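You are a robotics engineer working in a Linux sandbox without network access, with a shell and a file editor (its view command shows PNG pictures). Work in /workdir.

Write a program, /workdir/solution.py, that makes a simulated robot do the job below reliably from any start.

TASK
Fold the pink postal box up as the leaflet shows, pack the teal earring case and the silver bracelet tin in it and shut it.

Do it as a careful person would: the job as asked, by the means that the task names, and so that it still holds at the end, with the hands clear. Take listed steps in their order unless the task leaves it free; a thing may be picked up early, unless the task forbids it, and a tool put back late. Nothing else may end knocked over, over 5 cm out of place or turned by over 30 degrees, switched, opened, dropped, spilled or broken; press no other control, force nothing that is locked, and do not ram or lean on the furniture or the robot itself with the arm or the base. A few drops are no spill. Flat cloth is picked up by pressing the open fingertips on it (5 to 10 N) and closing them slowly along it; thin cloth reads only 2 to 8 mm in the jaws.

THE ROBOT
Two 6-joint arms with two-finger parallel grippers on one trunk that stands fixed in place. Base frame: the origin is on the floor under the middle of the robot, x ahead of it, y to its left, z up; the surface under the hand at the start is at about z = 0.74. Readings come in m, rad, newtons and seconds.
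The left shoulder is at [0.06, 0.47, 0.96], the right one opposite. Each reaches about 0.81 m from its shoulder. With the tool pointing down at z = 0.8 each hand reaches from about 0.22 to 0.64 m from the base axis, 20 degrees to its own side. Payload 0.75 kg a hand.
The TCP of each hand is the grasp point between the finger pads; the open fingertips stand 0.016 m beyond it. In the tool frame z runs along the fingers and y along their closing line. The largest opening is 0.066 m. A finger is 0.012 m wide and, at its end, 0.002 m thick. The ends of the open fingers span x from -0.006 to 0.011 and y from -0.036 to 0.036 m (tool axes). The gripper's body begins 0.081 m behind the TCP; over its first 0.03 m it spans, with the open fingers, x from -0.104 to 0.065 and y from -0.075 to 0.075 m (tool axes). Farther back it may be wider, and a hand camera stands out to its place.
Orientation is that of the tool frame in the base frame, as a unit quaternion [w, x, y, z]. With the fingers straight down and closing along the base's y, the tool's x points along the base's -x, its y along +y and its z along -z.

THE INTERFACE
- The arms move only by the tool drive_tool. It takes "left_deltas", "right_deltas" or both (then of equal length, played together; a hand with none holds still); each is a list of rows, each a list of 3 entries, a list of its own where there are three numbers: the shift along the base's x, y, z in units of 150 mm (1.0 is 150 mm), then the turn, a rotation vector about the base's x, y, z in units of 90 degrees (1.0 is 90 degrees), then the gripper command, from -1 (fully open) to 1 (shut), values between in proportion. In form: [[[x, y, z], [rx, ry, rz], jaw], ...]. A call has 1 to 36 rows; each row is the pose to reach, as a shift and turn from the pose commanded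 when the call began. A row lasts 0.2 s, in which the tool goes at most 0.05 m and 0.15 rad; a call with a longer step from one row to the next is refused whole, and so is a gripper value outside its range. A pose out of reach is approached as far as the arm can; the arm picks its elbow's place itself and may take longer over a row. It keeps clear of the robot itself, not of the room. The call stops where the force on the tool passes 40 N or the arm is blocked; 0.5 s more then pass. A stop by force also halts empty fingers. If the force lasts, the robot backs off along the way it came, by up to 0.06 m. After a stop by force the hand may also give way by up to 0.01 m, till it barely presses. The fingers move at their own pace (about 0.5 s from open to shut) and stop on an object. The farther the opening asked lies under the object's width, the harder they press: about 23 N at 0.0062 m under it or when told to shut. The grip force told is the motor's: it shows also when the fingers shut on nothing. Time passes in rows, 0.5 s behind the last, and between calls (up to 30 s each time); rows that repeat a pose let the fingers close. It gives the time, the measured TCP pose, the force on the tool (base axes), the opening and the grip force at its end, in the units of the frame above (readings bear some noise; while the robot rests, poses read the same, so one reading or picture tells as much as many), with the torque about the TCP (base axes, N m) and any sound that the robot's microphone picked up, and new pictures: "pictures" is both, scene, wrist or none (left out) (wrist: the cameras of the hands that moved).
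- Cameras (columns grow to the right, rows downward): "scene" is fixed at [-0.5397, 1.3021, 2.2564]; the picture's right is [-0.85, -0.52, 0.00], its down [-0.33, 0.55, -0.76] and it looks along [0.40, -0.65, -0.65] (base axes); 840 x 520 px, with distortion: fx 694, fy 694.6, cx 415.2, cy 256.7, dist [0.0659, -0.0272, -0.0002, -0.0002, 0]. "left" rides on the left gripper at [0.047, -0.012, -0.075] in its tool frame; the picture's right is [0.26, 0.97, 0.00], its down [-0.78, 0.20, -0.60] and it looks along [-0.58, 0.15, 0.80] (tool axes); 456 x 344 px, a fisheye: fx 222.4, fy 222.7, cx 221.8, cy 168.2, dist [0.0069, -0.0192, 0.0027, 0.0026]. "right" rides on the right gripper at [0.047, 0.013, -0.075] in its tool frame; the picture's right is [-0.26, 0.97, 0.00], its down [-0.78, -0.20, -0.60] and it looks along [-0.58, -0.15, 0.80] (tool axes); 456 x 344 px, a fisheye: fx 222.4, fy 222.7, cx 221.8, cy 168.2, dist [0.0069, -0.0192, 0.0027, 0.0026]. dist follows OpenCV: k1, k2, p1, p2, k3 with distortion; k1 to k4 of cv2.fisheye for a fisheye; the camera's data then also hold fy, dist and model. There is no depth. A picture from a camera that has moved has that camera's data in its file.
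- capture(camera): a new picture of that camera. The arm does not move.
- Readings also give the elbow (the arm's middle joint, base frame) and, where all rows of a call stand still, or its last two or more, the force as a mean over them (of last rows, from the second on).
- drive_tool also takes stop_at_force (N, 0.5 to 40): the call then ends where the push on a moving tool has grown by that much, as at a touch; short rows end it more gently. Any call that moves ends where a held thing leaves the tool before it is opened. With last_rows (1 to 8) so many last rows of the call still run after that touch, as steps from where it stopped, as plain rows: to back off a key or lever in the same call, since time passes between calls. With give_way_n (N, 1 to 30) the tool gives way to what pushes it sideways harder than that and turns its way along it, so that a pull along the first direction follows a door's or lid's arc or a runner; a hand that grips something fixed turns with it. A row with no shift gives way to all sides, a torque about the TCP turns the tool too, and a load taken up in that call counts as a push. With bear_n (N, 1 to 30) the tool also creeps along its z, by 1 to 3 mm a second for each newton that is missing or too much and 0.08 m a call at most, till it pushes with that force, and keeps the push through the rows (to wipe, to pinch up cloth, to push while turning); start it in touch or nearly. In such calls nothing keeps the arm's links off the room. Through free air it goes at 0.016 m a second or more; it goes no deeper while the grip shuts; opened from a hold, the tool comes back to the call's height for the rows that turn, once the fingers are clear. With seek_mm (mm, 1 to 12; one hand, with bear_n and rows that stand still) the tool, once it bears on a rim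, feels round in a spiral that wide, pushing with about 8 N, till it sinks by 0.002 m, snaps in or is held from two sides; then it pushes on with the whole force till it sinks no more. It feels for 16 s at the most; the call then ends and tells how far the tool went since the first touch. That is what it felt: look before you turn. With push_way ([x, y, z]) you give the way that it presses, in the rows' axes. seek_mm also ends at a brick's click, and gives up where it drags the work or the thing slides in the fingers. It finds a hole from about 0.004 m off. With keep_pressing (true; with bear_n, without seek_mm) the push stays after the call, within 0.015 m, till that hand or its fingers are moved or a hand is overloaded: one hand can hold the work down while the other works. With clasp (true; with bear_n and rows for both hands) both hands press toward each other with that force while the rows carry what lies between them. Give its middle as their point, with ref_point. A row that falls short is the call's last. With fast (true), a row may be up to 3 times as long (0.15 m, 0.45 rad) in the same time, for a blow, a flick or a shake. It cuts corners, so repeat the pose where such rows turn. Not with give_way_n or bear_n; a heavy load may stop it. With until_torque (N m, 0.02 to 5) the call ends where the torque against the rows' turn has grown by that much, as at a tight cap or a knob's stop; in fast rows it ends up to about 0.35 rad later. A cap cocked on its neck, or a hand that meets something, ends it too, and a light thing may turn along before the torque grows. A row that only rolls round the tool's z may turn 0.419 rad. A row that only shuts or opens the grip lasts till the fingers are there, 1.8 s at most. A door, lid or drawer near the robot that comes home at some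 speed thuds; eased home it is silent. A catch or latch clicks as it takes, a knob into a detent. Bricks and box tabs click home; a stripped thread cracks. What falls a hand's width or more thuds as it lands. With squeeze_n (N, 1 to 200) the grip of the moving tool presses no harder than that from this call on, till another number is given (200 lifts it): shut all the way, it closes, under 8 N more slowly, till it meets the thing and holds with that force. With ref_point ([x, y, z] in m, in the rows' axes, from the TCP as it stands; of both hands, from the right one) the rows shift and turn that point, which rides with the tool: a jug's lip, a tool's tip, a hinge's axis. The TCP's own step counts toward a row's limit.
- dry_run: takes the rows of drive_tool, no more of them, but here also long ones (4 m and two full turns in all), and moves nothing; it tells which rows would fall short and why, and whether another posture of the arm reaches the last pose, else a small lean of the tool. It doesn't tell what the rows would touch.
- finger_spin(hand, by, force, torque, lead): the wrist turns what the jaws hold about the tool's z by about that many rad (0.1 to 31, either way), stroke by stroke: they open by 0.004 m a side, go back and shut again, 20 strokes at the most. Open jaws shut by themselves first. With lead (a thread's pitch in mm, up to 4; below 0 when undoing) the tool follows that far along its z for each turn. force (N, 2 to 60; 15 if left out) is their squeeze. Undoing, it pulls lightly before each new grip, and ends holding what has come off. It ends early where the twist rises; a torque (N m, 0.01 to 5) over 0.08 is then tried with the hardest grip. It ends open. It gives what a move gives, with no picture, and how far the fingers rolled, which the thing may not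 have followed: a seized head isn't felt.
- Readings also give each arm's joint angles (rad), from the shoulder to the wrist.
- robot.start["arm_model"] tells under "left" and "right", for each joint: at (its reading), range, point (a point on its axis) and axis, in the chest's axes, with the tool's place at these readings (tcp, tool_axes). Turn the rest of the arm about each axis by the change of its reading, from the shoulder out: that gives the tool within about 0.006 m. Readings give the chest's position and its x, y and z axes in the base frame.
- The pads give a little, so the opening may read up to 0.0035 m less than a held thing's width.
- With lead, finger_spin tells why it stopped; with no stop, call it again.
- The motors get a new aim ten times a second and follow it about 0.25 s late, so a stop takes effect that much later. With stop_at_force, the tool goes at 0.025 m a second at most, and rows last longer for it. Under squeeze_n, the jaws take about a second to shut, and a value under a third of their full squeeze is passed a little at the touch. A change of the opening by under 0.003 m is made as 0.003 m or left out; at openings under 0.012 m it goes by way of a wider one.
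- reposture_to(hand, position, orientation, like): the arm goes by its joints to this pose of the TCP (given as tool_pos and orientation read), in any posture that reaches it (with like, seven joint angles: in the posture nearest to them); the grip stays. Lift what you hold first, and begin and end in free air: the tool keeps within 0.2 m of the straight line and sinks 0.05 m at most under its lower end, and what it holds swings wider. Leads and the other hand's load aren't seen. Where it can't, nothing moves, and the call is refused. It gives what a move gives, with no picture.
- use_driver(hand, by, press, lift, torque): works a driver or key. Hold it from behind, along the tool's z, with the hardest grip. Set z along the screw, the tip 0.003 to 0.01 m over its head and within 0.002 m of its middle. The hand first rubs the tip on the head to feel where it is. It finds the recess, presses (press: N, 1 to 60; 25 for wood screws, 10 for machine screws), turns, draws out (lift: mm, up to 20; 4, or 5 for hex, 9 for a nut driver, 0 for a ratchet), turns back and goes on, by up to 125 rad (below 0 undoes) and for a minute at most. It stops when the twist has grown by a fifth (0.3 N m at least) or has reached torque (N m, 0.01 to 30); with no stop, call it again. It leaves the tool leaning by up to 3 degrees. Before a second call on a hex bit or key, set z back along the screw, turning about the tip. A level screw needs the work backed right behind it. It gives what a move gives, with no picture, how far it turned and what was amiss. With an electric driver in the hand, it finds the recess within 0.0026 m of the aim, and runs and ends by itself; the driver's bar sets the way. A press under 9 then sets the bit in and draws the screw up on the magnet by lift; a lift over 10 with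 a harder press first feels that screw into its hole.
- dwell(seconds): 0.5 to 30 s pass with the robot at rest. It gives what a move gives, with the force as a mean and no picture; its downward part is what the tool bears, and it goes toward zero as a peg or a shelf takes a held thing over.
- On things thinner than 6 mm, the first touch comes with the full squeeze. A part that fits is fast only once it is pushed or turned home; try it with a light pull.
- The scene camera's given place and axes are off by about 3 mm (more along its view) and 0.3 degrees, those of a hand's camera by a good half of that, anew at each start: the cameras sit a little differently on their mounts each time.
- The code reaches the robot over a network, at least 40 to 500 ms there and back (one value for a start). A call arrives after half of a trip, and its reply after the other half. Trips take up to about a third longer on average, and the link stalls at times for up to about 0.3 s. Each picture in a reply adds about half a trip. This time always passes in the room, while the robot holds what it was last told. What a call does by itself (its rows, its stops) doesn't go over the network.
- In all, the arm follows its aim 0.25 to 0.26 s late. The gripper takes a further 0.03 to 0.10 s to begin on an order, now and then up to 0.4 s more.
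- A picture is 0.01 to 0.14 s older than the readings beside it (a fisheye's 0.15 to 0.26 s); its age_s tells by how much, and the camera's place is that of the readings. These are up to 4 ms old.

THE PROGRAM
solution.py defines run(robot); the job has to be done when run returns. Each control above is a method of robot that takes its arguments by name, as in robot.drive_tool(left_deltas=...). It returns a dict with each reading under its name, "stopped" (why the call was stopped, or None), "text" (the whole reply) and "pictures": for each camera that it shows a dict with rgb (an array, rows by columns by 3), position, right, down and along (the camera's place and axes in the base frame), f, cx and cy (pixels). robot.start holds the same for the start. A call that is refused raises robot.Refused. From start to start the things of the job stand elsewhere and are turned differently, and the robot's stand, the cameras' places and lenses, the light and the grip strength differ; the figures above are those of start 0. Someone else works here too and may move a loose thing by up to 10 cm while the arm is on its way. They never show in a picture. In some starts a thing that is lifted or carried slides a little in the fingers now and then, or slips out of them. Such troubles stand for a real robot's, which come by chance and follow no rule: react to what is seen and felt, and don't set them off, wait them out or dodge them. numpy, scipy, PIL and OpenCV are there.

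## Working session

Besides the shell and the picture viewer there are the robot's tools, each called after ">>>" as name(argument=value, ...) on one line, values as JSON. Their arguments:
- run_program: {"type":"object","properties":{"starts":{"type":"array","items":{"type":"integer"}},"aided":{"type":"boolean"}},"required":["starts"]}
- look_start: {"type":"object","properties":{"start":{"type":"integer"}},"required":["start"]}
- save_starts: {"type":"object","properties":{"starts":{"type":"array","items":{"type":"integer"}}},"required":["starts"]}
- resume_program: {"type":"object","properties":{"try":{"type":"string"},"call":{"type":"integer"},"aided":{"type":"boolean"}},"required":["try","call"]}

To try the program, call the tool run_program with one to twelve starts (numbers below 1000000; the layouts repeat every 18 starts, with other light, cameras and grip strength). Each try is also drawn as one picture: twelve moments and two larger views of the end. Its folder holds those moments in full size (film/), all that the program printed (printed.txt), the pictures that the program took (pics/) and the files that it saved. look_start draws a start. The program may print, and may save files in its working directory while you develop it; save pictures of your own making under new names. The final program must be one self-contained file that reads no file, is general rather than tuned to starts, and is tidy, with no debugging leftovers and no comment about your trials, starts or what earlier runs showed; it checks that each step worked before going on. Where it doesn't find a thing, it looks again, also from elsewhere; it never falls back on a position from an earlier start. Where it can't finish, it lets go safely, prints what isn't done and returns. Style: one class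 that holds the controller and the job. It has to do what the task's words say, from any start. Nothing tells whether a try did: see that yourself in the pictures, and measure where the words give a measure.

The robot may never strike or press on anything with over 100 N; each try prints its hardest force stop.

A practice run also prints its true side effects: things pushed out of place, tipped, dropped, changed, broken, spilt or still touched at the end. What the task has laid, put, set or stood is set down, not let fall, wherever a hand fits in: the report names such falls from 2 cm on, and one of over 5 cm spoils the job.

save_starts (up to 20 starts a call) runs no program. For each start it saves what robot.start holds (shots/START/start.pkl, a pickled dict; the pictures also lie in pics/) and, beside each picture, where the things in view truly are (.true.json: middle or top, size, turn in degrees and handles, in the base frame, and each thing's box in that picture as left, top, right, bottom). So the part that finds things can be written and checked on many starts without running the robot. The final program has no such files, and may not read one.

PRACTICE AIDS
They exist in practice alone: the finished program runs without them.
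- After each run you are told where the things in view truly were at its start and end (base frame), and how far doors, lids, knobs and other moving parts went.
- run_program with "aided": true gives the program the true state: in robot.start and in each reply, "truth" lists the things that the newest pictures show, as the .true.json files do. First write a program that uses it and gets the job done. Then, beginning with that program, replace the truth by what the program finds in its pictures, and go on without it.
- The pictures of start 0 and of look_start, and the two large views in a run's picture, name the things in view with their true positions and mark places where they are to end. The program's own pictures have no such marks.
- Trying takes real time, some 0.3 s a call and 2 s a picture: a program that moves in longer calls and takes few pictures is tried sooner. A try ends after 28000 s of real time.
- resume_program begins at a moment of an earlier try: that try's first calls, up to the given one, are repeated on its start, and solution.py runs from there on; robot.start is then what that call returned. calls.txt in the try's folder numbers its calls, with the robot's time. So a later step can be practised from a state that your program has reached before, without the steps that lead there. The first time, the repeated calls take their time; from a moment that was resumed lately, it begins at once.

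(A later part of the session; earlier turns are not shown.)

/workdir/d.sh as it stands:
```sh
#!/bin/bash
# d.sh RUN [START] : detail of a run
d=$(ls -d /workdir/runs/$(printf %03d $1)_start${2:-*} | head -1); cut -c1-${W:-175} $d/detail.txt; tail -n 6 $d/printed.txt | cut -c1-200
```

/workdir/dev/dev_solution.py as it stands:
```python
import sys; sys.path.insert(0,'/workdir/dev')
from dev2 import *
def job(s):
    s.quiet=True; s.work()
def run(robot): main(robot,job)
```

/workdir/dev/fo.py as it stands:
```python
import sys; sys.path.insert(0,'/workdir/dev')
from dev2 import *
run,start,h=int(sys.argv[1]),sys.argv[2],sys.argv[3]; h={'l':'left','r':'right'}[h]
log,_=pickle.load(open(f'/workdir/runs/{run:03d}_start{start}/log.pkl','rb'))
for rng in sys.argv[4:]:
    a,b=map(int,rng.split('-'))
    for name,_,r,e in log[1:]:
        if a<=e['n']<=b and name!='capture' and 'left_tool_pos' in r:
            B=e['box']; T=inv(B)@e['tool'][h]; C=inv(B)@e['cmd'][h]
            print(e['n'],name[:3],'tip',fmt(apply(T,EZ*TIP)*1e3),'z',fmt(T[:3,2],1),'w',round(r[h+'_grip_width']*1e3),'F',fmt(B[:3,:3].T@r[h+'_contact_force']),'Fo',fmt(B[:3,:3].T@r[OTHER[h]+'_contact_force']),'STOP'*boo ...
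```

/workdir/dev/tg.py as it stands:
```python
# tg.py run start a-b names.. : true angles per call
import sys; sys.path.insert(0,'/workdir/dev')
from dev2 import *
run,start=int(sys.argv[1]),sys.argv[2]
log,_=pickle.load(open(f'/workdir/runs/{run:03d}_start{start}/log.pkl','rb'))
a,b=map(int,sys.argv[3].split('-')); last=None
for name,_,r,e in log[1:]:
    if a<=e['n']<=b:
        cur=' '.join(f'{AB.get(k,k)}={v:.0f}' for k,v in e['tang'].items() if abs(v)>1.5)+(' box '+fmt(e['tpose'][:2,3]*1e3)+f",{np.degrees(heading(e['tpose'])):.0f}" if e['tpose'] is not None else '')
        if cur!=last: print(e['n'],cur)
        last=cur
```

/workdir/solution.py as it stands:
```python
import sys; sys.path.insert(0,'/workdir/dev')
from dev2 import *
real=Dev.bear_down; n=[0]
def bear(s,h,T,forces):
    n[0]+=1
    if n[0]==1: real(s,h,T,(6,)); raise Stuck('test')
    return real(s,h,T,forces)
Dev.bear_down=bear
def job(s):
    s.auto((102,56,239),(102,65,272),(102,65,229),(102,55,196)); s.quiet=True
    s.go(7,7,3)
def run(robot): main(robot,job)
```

```bash
cd /workdir; ./d.sh 105 56; python3 dev/tg.py 105 56 278-360 | sed 's/eB.=[0-9]* //g' | cut -c1-100
```

```text
== locking the inner wall #239 t=769 real=0
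slide #239 left 0.0 by -0.04,0.06,12
  look #241 l sh 0.91 n 134 err -3,4,-0,-1.1 
  inspect #249  sh 0.85 n 415 err -2,3,0,-0.5 top=11(5)! inner=11(15)! eF-=92(88)
plan left 1.3 at 0.38,0.07,203
  stroke -30,0,-20,1 hold -0,34 z -0.1,-0.6,-0.8
  look #251 r sh 0.93 n 173 err -3,4,1,-0.9 
  look #255 l sh 0.87 n 171 err -1,4,-1,-0.3 
  stroke 0 hold 58,-61 z -0.3,-0.2,-0.9
  look #279 r sh 0.89 n 126 err -3,3,0,-0.3 
off #285 right 0 [ 0.   0.5  4.3 13.1  6.4  1.   1.   1.   1.   1.   6.8 16.2  5.9  2.   2.2  2.   2.   2. ]
  look #287 r sh 0.94 n 129 err -1,5,0,-0.3 front=89(90) top=91(60)! inner=91(119)!
  inspect #295  sh 0.93 n 528 err -3,4,0,-0.5 front=52(51) top=50(28)! inner=50(71)!
== locking the inner wall #295 t=900 real=71
plan left 1.7 at 0.39,0.06,204
  stroke -15,0,-20,1 hold -0,34 z -0.1,-0.7,-0.7
  look #296 r sh 0.87 n 190 err 0,5,1,-0.8 
  look #301 l sh 0.86 n 114 err 0,3,1,-1.1 
  stroke 1 hold 56,-59 z -0.4,-0.1,-0.9
  look #318 r sh 0.91 n 138 err -4,5,-1,-0.5 
   >> 332 heard: click, click
  inspect #339  sh 0.83 n 447 err -2,4,0,-0.4 top=90(80)! inner=90(100)!
END 339 t 984.2 real 115
pressing the inner wall home: test
278 s+=88 eF+=90 front=90 top=60 inner=120 s-=91 eF-=90 box 380,70,-157
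279 s+=88 eF+=90 front=90 top=60 inner=120 s-=91 eF-=90 box 381,69,-157
283 s+=88 eF+=90 front=90 top=60 inner=120 s-=91 eF-=90 box 382,69,-156
286 s+=88 eF+=90 front=90 top=60 inner=119 s-=91 eF-=90 box 383,68,-156
287 s+=88 eF+=90 front=90 top=60 inner=119 s-=91 eF-=90 box 383,69,-156
290 s+=88 eF+=88 front=52 top=28 inner=71 s-=91 eF-=89 box 383,68,-156
291 s+=88 eF+=88 front=51 top=28 inner=71 s-=91 eF-=89 box 382,67,-156
305 s+=88 eF+=88 front=52 top=30 inner=71 s-=91 eF-=89 box 382,67,-156
306 s+=88 eF+=88 front=52 top=33 inner=72 s-=91 eF-=89 box 382,67,-156
307 s+=88 eF+=88 front=66 top=33 inner=71 s-=91 eF-=89 box 382,67,-156
308 s+=88 eF+=89 front=84 top=33 inner=71 s-=91 eF-=89 box 382,67,-156
309 s+=88 eF+=89 front=83 top=33 inner=71 s-=91 eF-=89 box 382,67,-156
311 s+=89 eF+=89 front=80 top=42 inner=84 s-=91 eF-=89 box 382,67,-156
312 s+=90 eF+=89 front=85 top=38 inner=99 s-=91 eF-=89 box 382,67,-156
313 s+=90 eF+=89 front=87 top=46 inner=99 s-=91 eF-=90 box 382,67,-156
314 s+=90 eF+=90 front=89 top=50 inner=110 s-=91 eF-=90 box 382,67,-156
315 s+=89 eF+=90 front=90 top=59 inner=121 s-=92 eF-=90 box 382,66,-156
316 s+=89 eF+=90 front=90 top=60 inner=120 s-=92 eF-=90 box 381,66,-156
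317 s+=89 eF+=90 front=90 top=60 inner=120 s-=92 eF-=90 box 380,66,-156
318 s+=89 eF+=90 front=90 top=60 inner=119 s-=92 eF-=90 box 380,66,-156
320 s+=89 eF+=90 front=90 top=60 inner=119 s-=92 eF-=90 box 380,67,-156
323 s+=89 eF+=90 front=90 top=61 inner=119 s-=92 eF-=90 box 380,67,-156
324 s+=89 eF+=90 front=90 top=64 inner=116 s-=92 eF-=90 box 380,67,-156
325 s+=89 eF+=90 front=90 top=66 inner=106 s-=92 eF-=90 box 380,66,-156
326 s+=89 eF+=90 front=90 top=67 inner=113 s-=92 eF-=90 box 379,63,-158
328 s+=89 eF+=90 front=90 top=69 inner=104 s-=92 eF-=90 box 379,62,-158
329 s+=89 eF+=90 front=90 top=70 inner=110 s-=91 eF-=90 box 379,63,-157
331 s+=88 eF+=90 front=90 top=71 inner=108 s-=92 eF-=90 box 379,62,-157
332 s+=89 eF+=90 front=90 top=81 inner=100 s-=91 eF-=90 box 379,63,-157
333 s+=89 eF+=90 front=90 top=81 inner=100 s-=91 eF-=90 box 379,64,-157
335 s+=89 eF+=90 front=90 top=80 inner=100 s-=91 eF-=90 box 379,64,-157
```

```bash
cd /workdir; python3 dev/fo.py 105 56 r 320-334; python3 dev/fo.py 105 56 l 323-333 | cut -c1-70
```

```text
320 dri tip 57,-59,72 z -0.4,-0.1,-0.9 w 0 F -2,-3,-1 Fo -2,4,0 
321 dri tip 57,-59,75 z -0.3,-0.1,-0.9 w 0 F 2,1,-1 Fo -2,5,-0 
322 dri tip 57,-59,70 z -0.3,-0.1,-0.9 w 0 F -3,-5,9 Fo -2,3,0 
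323 dri tip 57,-59,69 z -0.4,-0.1,-0.9 w 0 F -5,-7,11 Fo -2,4,1 
324 dri tip 57,-59,69 z -0.4,-0.1,-0.9 w 0 F 2,0,13 Fo -2,3,0 
325 dri tip 58,-58,69 z -0.3,-0.1,-0.9 w 0 F 1,1,14 Fo 5,-7,-1 
326 dri tip 58,-57,69 z -0.3,-0.1,-0.9 w 0 F -0,-0,14 Fo -1,3,0 
327 dri tip 58,-57,68 z -0.3,-0.1,-0.9 w 0 F -1,-2,19 Fo -0,3,0 
328 dri tip 58,-57,68 z -0.3,-0.1,-0.9 w 0 F -1,-2,19 Fo -3,8,-1 
329 dri tip 58,-57,68 z -0.3,-0.1,-0.9 w 0 F -0,-1,18 Fo 1,1,-1 
330 dri tip 59,-57,68 z -0.3,-0.1,-0.9 w 0 F 3,1,22 Fo 1,1,0 
331 dri tip 59,-57,68 z -0.3,-0.1,-0.9 w 0 F -2,-3,24 Fo -3,4,-1 
332 dri tip 59,-56,67 z -0.3,-0.1,-0.9 w 0 F -2,-3,25 Fo -1,2,-0 
333 dri tip 55,-59,77 z -0.3,-0.1,-0.9 w 0 F -5,-6,-2 Fo 0,2,1 
334 dri tip 56,-58,149 z -0.4,-0.1,-0.9 w 0 F 2,2,-2 Fo -0,3,-1 
323 dri tip -10,-58,16 z 0.3,-0.0,-0.9 w 9 F -2,4,1 Fo -5,-7,11 
324 dri tip -10,-58,16 z 0.3,-0.0,-0.9 w 9 F -2,3,0 Fo 2,0,13 
325 dri tip -10,-54,19 z 0.3,-0.0,-0.9 w 16 F 5,-7,-1 Fo 1,1,14 
326 dri tip -10,-54,19 z 0.3,-0.0,-0.9 w 9 F -1,3,0 Fo -0,-0,14 
327 dri tip -10,-54,19 z 0.3,-0.0,-0.9 w 9 F -0,3,0 Fo -1,-2,19 
328 dri tip -12,-51,17 z 0.3,-0.0,-0.9 w 15 F -3,8,-1 Fo -1,-2,19 
329 dri tip -12,-54,17 z 0.3,-0.0,-0.9 w 9 F 1,1,-1 Fo -0,-1,18 
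330 dri tip -12,-54,17 z 0.3,-0.0,-0.9 w 9 F 1,1,0 Fo 3,1,22 
331 dri tip -14,-52,18 z 0.3,-0.0,-0.9 w 15 F -3,4,-1 Fo -2,-3,24 
332 dri tip -14,-54,17 z 0.3,-0.0,-0.9 w 9 F -1,2,-0 Fo -2,-3,25 
333 dri tip -14,-56,17 z 0.3,-0.0,-0.9 w 9 F 0,2,1 Fo -5,-6,-2 
```

```bash
cd /workdir; mkdir -p bak/13; cp src/*.py bak/13/; cp dev/dev_solution.py solution.py
```

```text
(no output)
```

>>> run_program(starts=[58,70,71,72,74,78,82,83,84,85,86,87], aided=true)

```text
start 58: the program ran to its end; ended at 1717 s after 534 calls; force stops 0; side effects: none; picture: runs/106_start58/film.png
truly, at the start (base frame, m): pink postal box middle [0.321, 0.15, 0.741], turned -161.0 degrees; teal earring case middle [0.659, -0.179, 0.757], turned 65.0 degrees; pink postal box inside top [0.322, 0.148, 0.743], turned -161.0 degrees; silver bracelet tin middle [0.583, -0.132, 0.757], turned 59.0 degrees; pink postal box front wall middle [0.292, 0.235, 0.741], turned to -0.0 degrees (shut 90.0, open 0.0); pink postal box wall top middle [0.281, 0.266, 0.741], turned to -0.0 degrees (shut 90.0, open 0.0); pink postal box right side middle [0.212, 0.112, 0.741], turned to -0.0 degrees (shut 90.0, open 0.0); pink postal box inner wall middle [0.271, 0.296, 0.741], turned to -0.0 degrees (shut 90.0, open 0.0); pink postal box right front ear middle [0.184, 0.195, 0.741], turned to -0.0 degrees (shut 90.0, open 0.0); pink postal box left side middle [0.431, 0.188, 0.741], turned to -0.0 degrees (shut 90.0, open 0.0); pink postal box back wall middle [0.351, 0.064, 0.741], turned to -0.0 degrees (shut 90.0, open 0.0); pink postal box left front ear middle [0.402, 0.27, 0.741], turned to -0.0 degrees (shut 90.0, open 0.0); pink postal box right back ear middle [0.241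, 0.029, 0.741], turned to 0.0 degrees (shut 90.0, open 0.0); pink postal box left back ear middle [0.459, 0.105, 0.741], turned to 0.0 degrees (shut 90.0, open 0.0); pink postal box lid middle [0.379, -0.017, 0.741], turned to -0.0 degrees (shut 90.0, open 0.0); pink postal box right lid wing middle [0.283, -0.053, 0.741], turned to 0.0 degrees (shut 90.0, open 0.0)
truly, at the end (base frame, m): pink postal box inside top [0.304, 0.062, 0.743], turned -143.0 degrees; leaflet middle [0.592, 0.387, 0.873], turned -34.0 degrees; pink postal box left front ear middle [0.314, 0.144, 0.77], turned to 89.6 degrees (shut 90.0, open 0.0); pink postal box wall top middle [0.268, 0.11, 0.8], turned to 89.6 degrees (shut 90.0, open 0.0); pink postal box front wall middle [0.266, 0.113, 0.771], turned to 89.6 degrees (shut 90.0, open 0.0); pink postal box left side middle [0.372, 0.115, 0.771], turned to 90.0 degrees (shut 90.0, open 0.0); pink postal box left lid wing middle [0.37, 0.107, 0.776], turned to 95.4 degrees (shut 90.0, open 0.0); pink postal box lid flap middle [0.273, 0.104, 0.769], turned to 83.5 degrees (shut 90.0, open 0.0)
truly, parts that move: pink postal box front wall turns from 90 (shut) to 0 (open) degrees: -0 at the start, -0.1 to 90.5 on the way, 89.6 at the end; pink postal box wall top turns from 90 (shut) to 0 (open) degrees: -0 at the start, -0 to 97.8 on the way, 89.6 at the end; pink postal box right side turns from 90 (shut) to 0 (open) degrees: -0 at the start, -0 to 150.3 on the way, 89.8 at the end; pink postal box inner wall turns from 90 (shut) to 0 (open) degrees: -0 at the start, -0 to 110.2 on the way, 90.8 at the end; pink postal box right front ear turns from 90 (shut) to 0 (open) degrees: -0 at the start, -41.3 to 154.1 on the way, 89.6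 at the end; pink postal box left side turns from 90 (shut) to 0 (open) degrees: -0 at the start, -0 to 152.4 on the way, 90 at the end; pink postal box back wall turns from 90 (shut) to 0 (open) degrees: -0 at the start, -0.8 to 90.5 on the way, 88 at the end; pink postal box left front ear turns from 90 (shut) to 0 (open) degrees: -0 at the start, -49.2 to 152.8 on the way, 89.6 at the end
The box is folded, packed and shut.

start 70: the program crashed; ended at 1398 s after 453 calls; force stops 0; side effects: post box front is still touched; bracelet tin is still touched; post box lid is still touched; picture: runs/106_start70/film.png
truly, at the start (base frame, m): pink postal box middle [0.349, 0.157, 0.741], turned -136.0 degrees; teal earring case middle [0.57, -0.121, 0.757], turned -69.0 degrees; pink postal box inside top [0.35, 0.156, 0.743], turned -136.0 degrees; silver bracelet tin middle [0.657, -0.098, 0.757], turned -75.0 degrees; pink postal box left side middle [0.433, 0.238, 0.741], turned to -0.0 degrees (shut 90.0, open 0.0); pink postal box front wall middle [0.286, 0.223, 0.741], turned to -0.0 degrees (shut 90.0, open 0.0); pink postal box left front ear middle [0.372, 0.301, 0.741], turned to -0.0 degrees (shut 90.0, open 0.0); pink postal box wall top middle [0.264, 0.246, 0.741], turned to -0.0 degrees (shut 90.0, open 0.0); pink postal box back wall middle [0.412, 0.092, 0.741], turned to -0.0 degrees (shut 90.0, open 0.0); pink postal box left back ear middle [0.493, 0.174, 0.741], turned to 0.0 degrees (shut 90.0, open 0.0); pink postal box inner wall middle [0.242, 0.269, 0.741], turned to -0.0 degrees (shut 90.0, open 0.0); pink postal box right side middle [0.266, 0.077, 0.741], turned to -0.0 degrees (shut 90.0, open 0.0);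 pink postal box right front ear middle [0.205, 0.14, 0.741], turned to -0.0 degrees (shut 90.0, open 0.0); pink postal box right back ear middle [0.327, 0.014, 0.741], turned to 0.0 degrees (shut 90.0, open 0.0); pink postal box lid middle [0.472, 0.03, 0.741], turned to -0.0 degrees (shut 90.0, open 0.0); pink postal box left lid wing middle [0.548, 0.1, 0.741], turned to 0.0 degrees (shut 90.0, open 0.0)
truly, at the end (base frame, m): pink postal box middle [0.275, 0.184, 0.741], turned -123.0 degrees; teal earring case middle [0.264, 0.159, 0.752], turned -32.0 degrees; pink postal box inside top [0.277, 0.183, 0.743], turned -123.0 degrees; silver bracelet tin middle [0.418, 0.1, 0.868], turned -62.0 degrees; pink postal box lid middle [0.357, 0.131, 0.85], turned to 7.5 degrees (shut 90.0, open 0.0); pink postal box lid flap middle [0.354, 0.133, 0.921], turned to 63.0 degrees (shut 90.0, open 0.0); pink postal box left lid wing middle [0.384, 0.208, 0.858], turned to 98.3 degrees (shut 90.0, open 0.0); pink postal box right lid wing middle [0.298, 0.075, 0.858], turned to 97.3 degrees (shut 90.0, open 0.0); pink postal box back wall middle [0.336, 0.145, 0.769], turned to 67.8 degrees (shut 90.0, open 0.0); pink postal box left back ear middle [0.356, 0.2, 0.77], turned to 88.5 degrees (shut 90.0, open 0.0); pink postal box right back ear middle [0.293, 0.104, 0.771], turned to 88.3 degrees (shut 90.0, open 0.0); pink postal box left side middle [0.322, 0.257, 0.771], turned to 90.0 degrees (shut 90.0, open 0.0); pink postal box right side middle [0.228, 0.112, 0.771], turned to 89.9 degrees (shut 90.0, open 0.0); pink postal box wall top middle [0.226, 0.216, 0.8], turned to 81.6 degrees (shut 90.0, open 0.0); pink postal box front wall middle [0.223, 0.218,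 0.771], turned to 89.6 degrees (shut 90.0, open 0.0); pink postal box left front ear middle [0.257, 0.264, 0.77], turned to 89.6 degrees (shut 90.0, open 0.0)
truly, parts that move: pink postal box left side turns from 90 (shut) to 0 (open) degrees: -0 at the start, -0 to 152.3 on the way, 90 at the end; pink postal box front wall turns from 90 (shut) to 0 (open) degrees: -0 at the start, -0.1 to 90.5 on the way, 89.6 at the end; pink postal box left front ear turns from 90 (shut) to 0 (open) degrees: -0 at the start, -49.5 to 153.3 on the way, 89.6 at the end; pink postal box wall top turns from 90 (shut) to 0 (open) degrees: -0 at the start, -0.1 to 97.5 on the way, 81.6 at the end; pink postal box back wall turns from 90 (shut) to 0 (open) degrees: -0 at the start, -0.7 to 72.9 on the way, 67.8 at the end; pink postal box left back ear turns from 90 (shut) to 0 (open) degrees: 0 at the start, -49.5 to 152.4 on the way, 88.5 at the end; pink postal box inner wall turns from 90 (shut) to 0 (open) degrees: -0 at the start, -0.1 to 109.6 on the way, 97.6 at the end; pink postal box right side turns from 90 (shut) to 0 (open) degrees: -0 at the start, -0 to 152.6 on the way, 89.9 at the end
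Traceback (most recent call last):
  File "solution.py", line 5, in run
    def run(robot): main(robot,job)
                    ~~~~^^^^^^^^^^^
  File "/workdir/dev/dev2.py", line 108, in main
    try: f(s)
         ~^^^
  File "solution.py", line 4, in job
    s.quiet=True; s.work()
                  ~~~~~~^^
  File "/workdir/dev/dev2.py", line 101, in work
    super().work(); s.save(); s.p('END',s.ncall,'t',s.now['t'],'real',round(time.time()-s.t0))
    ~~~~~~~~~~~~^^
  File "/tmp/_all_16123.py", line 1883, in work
    self.achieve(*undone[0])
    ~~~~~~~~~~~~^^^^^^^^^^^^
  File "/tmp/_all_16123.py", line 1840, in achieve
    self.attempt(what, action)
    ~~~~~~~~~~~~^^^^^^^^^^^^^^
  File "/tmp/_all_16123.py", line 1818, in attempt
    action()
    ~~~~~~^^
  File "/tmp/_all_16123.py", line 1579, in pack
    self.look(h)
    ~~~~~~~~~^^^
  File "/tmp/_all_16123.py", line 1446, in look
    self.note('other', round(other.share, 2), round(other.score - fit.score), gap(other.box, self.box)[:2].round(3))
                                              ~~~~~^^^^^^^^^^^^^^^^^^^^^^^^^
OverflowError: cannot convert float infinity to integer

start 71: the program ran to its end; ended at 2310 s after 777 calls; force stops 0; side effects: none; picture: runs/106_start71/film.png
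truly, at the start (base frame, m): pink postal box middle [0.305, 0.269, 0.741], turned -158.0 degrees; teal earring case middle [0.579, -0.133, 0.757], turned -24.0 degrees; pink postal box inside top [0.306, 0.267, 0.743], turned -158.0 degrees; silver bracelet tin middle [0.625, -0.055, 0.757], turned -30.0 degrees; pink postal box left back ear middle [0.445, 0.231, 0.741], turned to 0.0 degrees (shut 90.0, open 0.0); pink postal box left side middle [0.412, 0.313, 0.741], turned to -0.0 degrees (shut 90.0, open 0.0); pink postal box back wall middle [0.339, 0.185, 0.741], turned to -0.0 degrees (shut 90.0, open 0.0); pink postal box left lid wing middle [0.468, 0.142, 0.741], turned to 0.0 degrees (shut 90.0, open 0.0); pink postal box lid middle [0.372, 0.106, 0.741], turned to -0.0 degrees (shut 90.0, open 0.0); pink postal box left front ear middle [0.379, 0.394, 0.741], turned to -0.0 degrees (shut 90.0, open 0.0); pink postal box front wall middle [0.271, 0.353, 0.741], turned to -0.0 degrees (shut 90.0, open 0.0); leaflet middle [0.53, 0.446, 0.873], turned -32.0 degrees; pink postal box right back ear middle [0.231, 0.144, 0.741], turned to 0.0 degrees (shut 90.0, open 0.0); pink postal box wall top middle [0.258, 0.383, 0.741], turned to -0.0 degrees (shut 90.0, open 0.0); pink postal box right side middle [0.198, 0.225, 0.741], turned to -0.0 degrees (shut 90.0, open 0.0); pink postal box right lid wing middle [0.278, 0.064, 0.741], turned to 0.0 degrees (shut 90.0, open 0.0)
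truly, at the end (base frame, m): pink postal box middle [0.46, 0.012, 0.741], turned -32.0 degrees; teal earring case middle [0.498, 0.006, 0.752], turned 56.0 degrees; pink postal box inside top [0.461, 0.013, 0.743], turned -32.0 degrees; silver bracelet tin middle [0.432, 0.026, 0.752], turned 100.0 degrees; leaflet middle [0.53, 0.446, 0.873], turned -32.0 degrees; pink postal box left lid wing middle [0.473, 0.185, 0.811], turned to 94.9 degrees (shut 90.0, open 0.0); pink postal box lid flap middle [0.571, 0.19, 0.848], turned to 56.2 degrees (shut 90.0, open 0.0)
truly, parts that move: pink postal box left back ear turns from 90 (shut) to 0 (open) degrees: 0 at the start, -65.9 to 156.6 on the way, 90.1 at the end; pink postal box left side turns from 90 (shut) to 0 (open) degrees: -0 at the start, -0 to 157.2 on the way, 83.7 at the end; pink postal box back wall turns from 90 (shut) to 0 (open) degrees: -0 at the start, -0.6 to 73.7 on the way, 19 at the end; pink postal box left lid wing turns from 90 (shut) to 0 (open) degrees: 0 at the start, 0 to 168.4 on the way, 94.9 at the end; pink postal box lid turns from 90 (shut) to 0 (open) degrees: -0 at the start, -0.1 to 45.9 on the way, 14.9 at the end; pink postal box left front ear turns from 90 (shut) to 0 (open) degrees: -0 at the start, -65.9 to 155.2 on the way, 74.1 at the end; pink postal box front wall turns from 90 (shut) to 0 (open) degrees: -0 at the start, -0.1 to 90.5 on the way, 13.6 at the end; pink postal box right back ear turns from 90 (shut) to 0 (open) degrees: 0 at the start, -39.3 to 152.3 on the way, 87.7 at the end
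packing the bracelet tin: the box is not where it was
packing the bracelet tin: the hand does not get to its place
shutting the lid: the box cannot be made out
shutting the lid: the box is not where it was
shutting the lid: the box cannot be made out
looking at the box: the box cannot be made out
looking at the box: the box cannot be made out
looking at the box: the box cannot be made out
Given up: the box cannot be made out. Not done: shutting the lid

start 72: the program ran to its end; ended at 1401 s after 497 calls; force stops 0; side effects: none; picture: runs/106_start72/film.png
truly, at the start (base frame, m): pink postal box middle [0.348, 0.068, 0.741], turned 156.0 degrees; teal earring case middle [0.464, -0.348, 0.757], turned 91.0 degrees; pink postal box inside top [0.347, 0.067, 0.743], turned 156.0 degrees; silver bracelet tin middle [0.374, -0.34, 0.757], turned 85.0 degrees; grey order pad middle [0.419, -0.344, 0.744], turned 85.0 degrees; pink postal box left lid wing middle [0.368, -0.137, 0.741], turned to 0.0 degrees (shut 90.0, open 0.0); pink postal box right side middle [0.243, 0.116, 0.741], turned to -0.0 degrees (shut 90.0, open 0.0); pink postal box right back ear middle [0.207, 0.036, 0.741], turned to 0.0 degrees (shut 90.0, open 0.0); pink postal box lid flap middle [0.242, -0.166, 0.741], turned to -0.0 degrees (shut 90.0, open 0.0); pink postal box back wall middle [0.311, -0.014, 0.741], turned to -0.0 degrees (shut 90.0, open 0.0); pink postal box right front ear middle [0.279, 0.196, 0.741], turned to -0.0 degrees (shut 90.0, open 0.0); pink postal box front wall middle [0.385, 0.151, 0.741], turned to -0.0 degrees (shut 90.0, open 0.0); pink postal box right lid wing middle [0.18, -0.052, 0.741], turned to 0.0 degrees (shut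 90.0, open 0.0); pink postal box lid middle [0.275, -0.092, 0.741], turned to -0.0 degrees (shut 90.0, open 0.0); pink postal box wall top middle [0.399, 0.181, 0.741], turned to -0.0 degrees (shut 90.0, open 0.0); pink postal box left side middle [0.453, 0.021, 0.741], turned to -0.0 degrees (shut 90.0, open 0.0)
truly, at the end (base frame, m): pink postal box inside top [0.329, 0.069, 0.743], turned -154.0 degrees; grey order pad middle [0.419, -0.344, 0.744], turned 85.0 degrees; pink postal box wall top middle [0.302, 0.123, 0.8], turned to 86.0 degrees (shut 90.0, open 0.0); pink postal box front wall middle [0.301, 0.126, 0.771], turned to 89.5 degrees (shut 90.0, open 0.0); pink postal box inner wall middle [0.304, 0.119, 0.771], turned to 93.6 degrees (shut 90.0, open 0.0); pink postal box lid flap middle [0.306, 0.115, 0.769], turned to 84.3 degrees (shut 90.0, open 0.0)
truly, parts that move: pink postal box left lid wing turns from 90 (shut) to 0 (open) degrees: 0 at the start, 0 to 167.5 on the way, 93.6 at the end; pink postal box right side turns from 90 (shut) to 0 (open) degrees: -0 at the start, -0.1 to 152 on the way, 89.8 at the end; pink postal box right back ear turns from 90 (shut) to 0 (open) degrees: 0 at the start, -47.5 to 155.5 on the way, 89.5 at the end; pink postal box lid flap turns from 90 (shut) to 0 (open) degrees: -0 at the start, -0 to 111.4 on the way, 84.3 at the end; pink postal box back wall turns from 90 (shut) to 0 (open) degrees: -0 at the start, -0.8 to 90.5 on the way, 88 at the end; pink postal box right front ear turns from 90 (shut) to 0 (open) degrees: -0 at the start, -47.6 to 153.5 on the way, 89.6 at the end; pink postal box front wall turns from 90 (shut) to 0 (open) degrees: -0 at the start, -0.1 to 90.4 on the way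, 89.5 at the end; pink postal box right lid wing turns from 90 (shut) to 0 (open) degrees: 0 at the start, 0 to 164.4 on the way, 91.9 at the end
The box is folded, packed and shut.

start 74: the program ran to its end; ended at 1509 s after 501 calls; force stops 0; side effects: none; picture: runs/106_start74/film.png
truly, at the start (base frame, m): pink postal box middle [0.432, 0.089, 0.741], turned -164.0 degrees; teal earring case middle [0.324, -0.427, 0.757], turned -34.0 degrees; pink postal box inside top [0.432, 0.087, 0.743], turned -164.0 degrees; silver bracelet tin middle [0.382, -0.358, 0.757], turned -40.0 degrees; pink postal box right side middle [0.321, 0.057, 0.741], turned to -0.0 degrees (shut 90.0, open 0.0); pink postal box right front ear middle [0.297, 0.141, 0.741], turned to -0.0 degrees (shut 90.0, open 0.0); pink postal box right back ear middle [0.345, -0.027, 0.741], turned to 0.0 degrees (shut 90.0, open 0.0); pink postal box front wall middle [0.407, 0.176, 0.741], turned to -0.0 degrees (shut 90.0, open 0.0); pink postal box back wall middle [0.457, 0.002, 0.741], turned to -0.0 degrees (shut 90.0, open 0.0); pink postal box wall top middle [0.398, 0.207, 0.741], turned to -0.0 degrees (shut 90.0, open 0.0); pink postal box inner wall middle [0.389, 0.238, 0.741], turned to -0.0 degrees (shut 90.0, open 0.0); pink postal box right lid wing middle [0.382, -0.112, 0.741], turned to 0.0 degrees (shut 90.0, open 0.0); pink postal box lid middle [0.48, -0.081, 0.741], turned to -0.0 degrees (shut 90.0, open 0.0); pink postal box left side middle [0.543, 0.121, 0.741], turned to -0.0 degrees (shut 90.0, open 0.0); pink postal box left front ear middle [0.519, 0.205, 0.741], turned to -0.0 degrees (shut 90.0, open 0.0); pink postal box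 left back ear middle [0.567, 0.037, 0.741], turned to 0.0 degrees (shut 90.0, open 0.0)
truly, at the end (base frame, m): pink postal box middle [0.344, 0.08, 0.741], turned -150.0 degrees; pink postal box inside top [0.345, 0.078, 0.743], turned -150.0 degrees; grey order pad middle [0.353, -0.392, 0.744], turned -40.0 degrees; pink postal box wall top middle [0.315, 0.13, 0.8], turned to 82.0 degrees (shut 90.0, open 0.0); pink postal box front wall middle [0.313, 0.133, 0.771], turned to 89.6 degrees (shut 90.0, open 0.0); pink postal box inner wall middle [0.317, 0.127, 0.772], turned to 97.2 degrees (shut 90.0, open 0.0); pink postal box left side middle [0.419, 0.122, 0.771], turned to 89.9 degrees (shut 90.0, open 0.0); pink postal box lid middle [0.347, 0.073, 0.796], turned to 95.3 degrees (shut 90.0, open 0.0)
truly, parts that move: pink postal box right side turns from 90 (shut) to 0 (open) degrees: -0 at the start, -0 to 149.2 on the way, 89.9 at the end; pink postal box right front ear turns from 90 (shut) to 0 (open) degrees: -0 at the start, -37.2 to 146.2 on the way, 89.6 at the end; pink postal box right back ear turns from 90 (shut) to 0 (open) degrees: 0 at the start, -34.6 to 154.7 on the way, 89.5 at the end; pink postal box front wall turns from 90 (shut) to 0 (open) degrees: -0 at the start, -0.1 to 90.5 on the way, 89.6 at the end; pink postal box back wall turns from 90 (shut) to 0 (open) degrees: -0 at the start, -0.7 to 90.5 on the way, 88 at the end; pink postal box wall top turns from 90 (shut) to 0 (open) degrees: -0 at the start, -0 to 98.1 on the way, 82 at the end; pink postal box inner wall turns from 90 (shut) to 0 (open) degrees: -0 at the start, -0 to 109.8 on the way, 97.2 at the end; pink postal box right lid wing turns from 90 (shut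) to 0 (open) degrees: 0 at the start, 0 to 164.8 on the way, 93 at the end
The box is folded, packed and shut.

start 78: the program ran to its end; ended at 913 s after 220 calls; force stops 0; side effects: none; picture: runs/106_start78/film.png
truly, at the start (base frame, m): pink postal box middle [0.3, 0.159, 0.741], turned -137.0 degrees; teal earring case middle [0.567, -0.157, 0.757], turned -50.0 degrees; pink postal box inside top [0.301, 0.157, 0.743], turned -137.0 degrees; silver bracelet tin middle [0.642, -0.107, 0.757], turned -56.0 degrees; pink postal box back wall middle [0.362, 0.093, 0.741], turned to -0.0 degrees (shut 90.0, open 0.0); pink postal box left side middle [0.384, 0.238, 0.741], turned to -0.0 degrees (shut 90.0, open 0.0); pink postal box front wall middle [0.238, 0.225, 0.741], turned to -0.0 degrees (shut 90.0, open 0.0); pink postal box right side middle [0.216, 0.079, 0.741], turned to -0.0 degrees (shut 90.0, open 0.0); pink postal box left back ear middle [0.444, 0.174, 0.741], turned to 0.0 degrees (shut 90.0, open 0.0); pink postal box right back ear middle [0.276, 0.016, 0.741], turned to 0.0 degrees (shut 90.0, open 0.0); pink postal box wall top middle [0.215, 0.248, 0.741], turned to -0.0 degrees (shut 90.0, open 0.0); pink postal box lid middle [0.421, 0.031, 0.741], turned to -0.0 degrees (shut 90.0, open 0.0); pink postal box left front ear middle [0.324, 0.302, 0.741], turned to -0.0 degrees (shut 90.0, open 0.0); pink postal box right front ear middle [0.156, 0.143, 0.741], turned to -0.0 degrees (shut 90.0, open 0.0); pink postal box inner wall middle [0.193, 0.271, 0.741], turned to -0.0 degrees (shut 90.0, open 0.0); pink postal box left lid wing middle [0.498, 0.099, 0.741], turned to 0.0 degrees (shut 90.0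, open 0.0)
truly, at the end (base frame, m): pink postal box middle [0.3, 0.159, 0.741], turned -137.0 degrees; teal earring case middle [0.567, -0.157, 0.757], turned -50.0 degrees; pink postal box inside top [0.301, 0.157, 0.743], turned -137.0 degrees; silver bracelet tin middle [0.642, -0.107, 0.757], turned -56.0 degrees; pink postal box left front ear middle [0.324, 0.302, 0.741], turned to -0.0 degrees (shut 90.0, open 0.0); pink postal box inner wall middle [0.193, 0.271, 0.741], turned to -0.0 degrees (shut 90.0, open 0.0); pink postal box wall top middle [0.215, 0.248, 0.741], turned to -0.0 degrees (shut 90.0, open 0.0); pink postal box left side middle [0.384, 0.238, 0.741], turned to -0.0 degrees (shut 90.0, open 0.0); pink postal box front wall middle [0.238, 0.225, 0.741], turned to -0.0 degrees (shut 90.0, open 0.0); pink postal box left back ear middle [0.444, 0.174, 0.741], turned to 0.0 degrees (shut 90.0, open 0.0)
truly, parts that move: pink postal box back wall turns from 90 (shut) to 0 (open) degrees: -0 at the start, -0 to -0 on the way, -0 at the end; pink postal box left side turns from 90 (shut) to 0 (open) degrees: -0 at the start, -0 to -0 on the way, -0 at the end; pink postal box front wall turns from 90 (shut) to 0 (open) degrees: -0 at the start, -0 to -0 on the way, -0 at the end; pink postal box right side turns from 90 (shut) to 0 (open) degrees: -0 at the start, -0 to -0 on the way, -0 at the end; pink postal box left back ear turns from 90 (shut) to 0 (open) degrees: 0 at the start, 0 to 0 on the way, 0 at the end; pink postal box right back ear turns from 90 (shut) to 0 (open) degrees: 0 at the start, 0 to 0 on the way, 0 at the end; pink postal box wall top turns from 90 (shut) to 0 (open) degrees: -0 at the start, -0 to -0 on the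 way, -0 at the end; pink postal box lid turns from 90 (shut) to 0 (open) degrees: -0 at the start, -0 to -0 on the way, -0 at the end
  return _methods._mean(a, axis=axis, dtype=dtype,
  ret = ret.dtype.type(ret / rcount)
finding the blank: the blank cannot be measured
finding the blank: the blank cannot be measured
finding the blank: the blank cannot be measured
Given up: the blank is not found. Not done: finding the blank, folding, packing and shutting the box

start 82: the program ran to its end; ended at 2032 s after 693 calls; force stops 0; side effects: none; picture: runs/106_start82/film.png
truly, at the start (base frame, m): pink postal box middle [0.374, 0.208, 0.741], turned -169.0 degrees; teal earring case middle [0.648, -0.132, 0.757], turned 81.0 degrees; pink postal box inside top [0.374, 0.207, 0.743], turned -169.0 degrees; silver bracelet tin middle [0.562, -0.108, 0.757], turned 75.0 degrees; pink postal box lid flap middle [0.424, -0.044, 0.741], turned to -0.0 degrees (shut 90.0, open 0.0); pink postal box right lid wing middle [0.308, 0.012, 0.741], turned to 0.0 degrees (shut 90.0, open 0.0); pink postal box right side middle [0.26, 0.185, 0.741], turned to -0.0 degrees (shut 90.0, open 0.0); pink postal box right back ear middle [0.278, 0.1, 0.741], turned to 0.0 degrees (shut 90.0, open 0.0); pink postal box back wall middle [0.392, 0.119, 0.741], turned to -0.0 degrees (shut 90.0, open 0.0); pink postal box lid middle [0.408, 0.035, 0.741], turned to -0.0 degrees (shut 90.0, open 0.0); pink postal box right front ear middle [0.243, 0.271, 0.741], turned to -0.0 degrees (shut 90.0, open 0.0); pink postal box front wall middle [0.356, 0.297, 0.741], turned to -0.0 degrees (shut 90.0, open 0.0); pink postal box wall top middle [0.35, 0.329, 0.741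], turned to -0.0 degrees (shut 90.0, open 0.0); pink postal box left side middle [0.487, 0.231, 0.741], turned to -0.0 degrees (shut 90.0, open 0.0); pink postal box left back ear middle [0.504, 0.145, 0.741], turned to 0.0 degrees (shut 90.0, open 0.0); pink postal box inner wall middle [0.343, 0.36, 0.741], turned to -0.0 degrees (shut 90.0, open 0.0)
truly, at the end (base frame, m): pink postal box middle [0.559, 0.116, 0.741], turned 154.0 degrees; teal earring case middle [0.593, 0.103, 0.752], turned 65.0 degrees; pink postal box inside top [0.558, 0.114, 0.743], turned 154.0 degrees; silver bracelet tin middle [0.547, 0.134, 0.752], turned 14.0 degrees; leaflet middle [0.637, 0.374, 0.873], turned -60.0 degrees; pink postal box right side middle [0.48, 0.154, 0.771], turned to 88.8 degrees (shut 90.0, open 0.0)
truly, parts that move: pink postal box lid flap turns from 90 (shut) to 0 (open) degrees: -0 at the start, -1.7 to 146.2 on the way, 88.5 at the end; pink postal box right lid wing turns from 90 (shut) to 0 (open) degrees: 0 at the start, -0.1 to 167.1 on the way, 94.3 at the end; pink postal box right side turns from 90 (shut) to 0 (open) degrees: -0 at the start, -0 to 153.1 on the way, 88.8 at the end; pink postal box right back ear turns from 90 (shut) to 0 (open) degrees: 0 at the start, -51.7 to 154 on the way, 89.8 at the end; pink postal box back wall turns from 90 (shut) to 0 (open) degrees: -0 at the start, -0.7 to 91 on the way, 45.7 at the end; pink postal box lid turns from 90 (shut) to 0 (open) degrees: -0 at the start, -0.5 to 38.1 on the way, 18 at the end; pink postal box right front ear turns from 90 (shut) to 0 (open) degrees: -0 at the start, -49.5 to 153.3 on the way, 89.6 at the end; pink postal box front wall turns from 90 (shut)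 to 0 (open) degrees: -0 at the start, -0.1 to 90.5 on the way, 89.6 at the end
shutting the lid: the lid does not come over
looking at the box: the box cannot be made out
shutting the lid: the lid does not come over
shutting the lid: the lid does not come over
shutting the lid: the lid does not come over
shutting the lid: the box is not where it was
Given up: shutting the lid did not work. Not done: shutting the lid

start 83: the program ran to its end; ended at 1562 s after 536 calls; force stops 0; side effects: none; picture: runs/106_start83/film.png
truly, at the start (base frame, m): pink postal box middle [0.357, 0.196, 0.741], turned -153.0 degrees; teal earring case middle [0.619, -0.093, 0.757], turned -139.0 degrees; pink postal box inside top [0.357, 0.194, 0.743], turned -153.0 degrees; silver bracelet tin middle [0.67, -0.167, 0.757], turned -145.0 degrees; pink postal box front wall middle [0.315, 0.276, 0.741], turned to -0.0 degrees (shut 90.0, open 0.0); pink postal box wall top middle [0.301, 0.305, 0.741], turned to -0.0 degrees (shut 90.0, open 0.0); pink postal box left side middle [0.46, 0.248, 0.741], turned to -0.0 degrees (shut 90.0, open 0.0); pink postal box left front ear middle [0.42, 0.326, 0.741], turned to -0.0 degrees (shut 90.0, open 0.0); pink postal box back wall middle [0.398, 0.115, 0.741], turned to -0.0 degrees (shut 90.0, open 0.0); pink postal box inner wall middle [0.286, 0.334, 0.741], turned to -0.0 degrees (shut 90.0, open 0.0); pink postal box right side middle [0.254, 0.143, 0.741], turned to -0.0 degrees (shut 90.0, open 0.0); pink postal box right front ear middle [0.214, 0.221, 0.741], turned to -0.0 degrees (shut 90.0, open 0.0); pink postal box left back ear middle [0.499, 0.17, 0.741], turned to 0.0 degrees (shut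 90.0, open 0.0); pink postal box right back ear middle [0.294, 0.065, 0.741], turned to 0.0 degrees (shut 90.0, open 0.0); pink postal box lid middle [0.437, 0.039, 0.741], turned to -0.0 degrees (shut 90.0, open 0.0); pink postal box left lid wing middle [0.53, 0.083, 0.741], turned to 0.0 degrees (shut 90.0, open 0.0)
truly, at the end (base frame, m): pink postal box middle [0.404, 0.04, 0.741], turned -143.0 degrees; pink postal box inside top [0.405, 0.038, 0.743], turned -143.0 degrees; leaflet middle [0.65, 0.416, 0.873], turned -32.0 degrees; pink postal box wall top middle [0.37, 0.087, 0.8], turned to 80.4 degrees (shut 90.0, open 0.0)
truly, parts that move: pink postal box front wall turns from 90 (shut) to 0 (open) degrees: -0 at the start, -0.1 to 90.5 on the way, 89.6 at the end; pink postal box wall top turns from 90 (shut) to 0 (open) degrees: -0 at the start, -1.4 to 97.4 on the way, 80.4 at the end; pink postal box left side turns from 90 (shut) to 0 (open) degrees: -0 at the start, -0 to 154.9 on the way, 90 at the end; pink postal box left front ear turns from 90 (shut) to 0 (open) degrees: -0 at the start, -57.7 to 155 on the way, 89.6 at the end; pink postal box back wall turns from 90 (shut) to 0 (open) degrees: -0 at the start, -0.8 to 90.5 on the way, 88 at the end; pink postal box inner wall turns from 90 (shut) to 0 (open) degrees: -0 at the start, -2 to 110.7 on the way, 98.8 at the end; pink postal box right side turns from 90 (shut) to 0 (open) degrees: -0 at the start, -0 to 154.8 on the way, 89.9 at the end; pink postal box right front ear turns from 90 (shut) to 0 (open) degrees: -0 at the start, -57.6 to 154.8 on the way, 89.6 at the end
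The box is folded, packed and shut.

start 84: the program ran to its end; ended at 1420 s after 496 calls; force stops 0; side effects: none; picture: runs/106_start84/film.png
truly, at the start (base frame, m): pink postal box middle [0.322, 0.154, 0.741], turned -112.0 degrees; teal earring case middle [0.597, -0.185, 0.757], turned -98.0 degrees; pink postal box inside top [0.324, 0.154, 0.743], turned -112.0 degrees; silver bracelet tin middle [0.685, -0.207, 0.757], turned -104.0 degrees; pink postal box back wall middle [0.407, 0.121, 0.741], turned to -0.0 degrees (shut 90.0, open 0.0); pink postal box right side middle [0.28, 0.047, 0.741], turned to -0.0 degrees (shut 90.0, open 0.0); pink postal box right back ear middle [0.361, 0.015, 0.741], turned to 0.0 degrees (shut 90.0, open 0.0); pink postal box front wall middle [0.238, 0.188, 0.741], turned to -0.0 degrees (shut 90.0, open 0.0); pink postal box left side middle [0.365, 0.262, 0.741], turned to -0.0 degrees (shut 90.0, open 0.0); pink postal box right front ear middle [0.198, 0.079, 0.741], turned to -0.0 degrees (shut 90.0, open 0.0); pink postal box left back ear middle [0.446, 0.23, 0.741], turned to 0.0 degrees (shut 90.0, open 0.0); pink postal box wall top middle [0.208, 0.2, 0.741], turned to -0.0 degrees (shut 90.0, open 0.0); pink postal box lid middle [0.486, 0.09, 0.741], turned to -0.0 degrees (shut 90.0, open 0.0); pink postal box right lid wing middle [0.451, -0.007, 0.741], turned to 0.0 degrees (shut 90.0, open 0.0); pink postal box left front ear middle [0.283, 0.294, 0.741], turned to -0.0 degrees (shut 90.0, open 0.0); pink postal box inner wall middle [0.178, 0.211, 0.741], turned to -0.0 degrees (shut 90.0, open 0.0)
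truly, at the end (base frame, m): leaflet middle [0.568, 0.332, 0.873], turned -32.0 degrees
truly, parts that move: pink postal box back wall turns from 90 (shut) to 0 (open) degrees: -0 at the start, -0.8 to 90.5 on the way, 88 at the end; pink postal box right side turns from 90 (shut) to 0 (open) degrees: -0 at the start, -0 to 152.1 on the way, 89.8 at the end; pink postal box right back ear turns from 90 (shut) to 0 (open) degrees: 0 at the start, -47.8 to 153.8 on the way, 89.5 at the end; pink postal box front wall turns from 90 (shut) to 0 (open) degrees: -0 at the start, -0.1 to 90.5 on the way, 89.5 at the end; pink postal box left side turns from 90 (shut) to 0 (open) degrees: -0 at the start, -0 to 153.9 on the way, 89.9 at the end; pink postal box right front ear turns from 90 (shut) to 0 (open) degrees: -0 at the start, -47.8 to 153.5 on the way, 89.6 at the end; pink postal box left back ear turns from 90 (shut) to 0 (open) degrees: 0 at the start, -54.2 to 155.5 on the way, 89.5 at the end; pink postal box wall top turns from 90 (shut) to 0 (open) degrees: -0 at the start, -0 to 97.7 on the way, 84.4 at the end
The box is folded, packed and shut.

start 85: the program ran to its end; ended at 1915 s after 653 calls; force stops 0; side effects: none; picture: runs/106_start85/film.png
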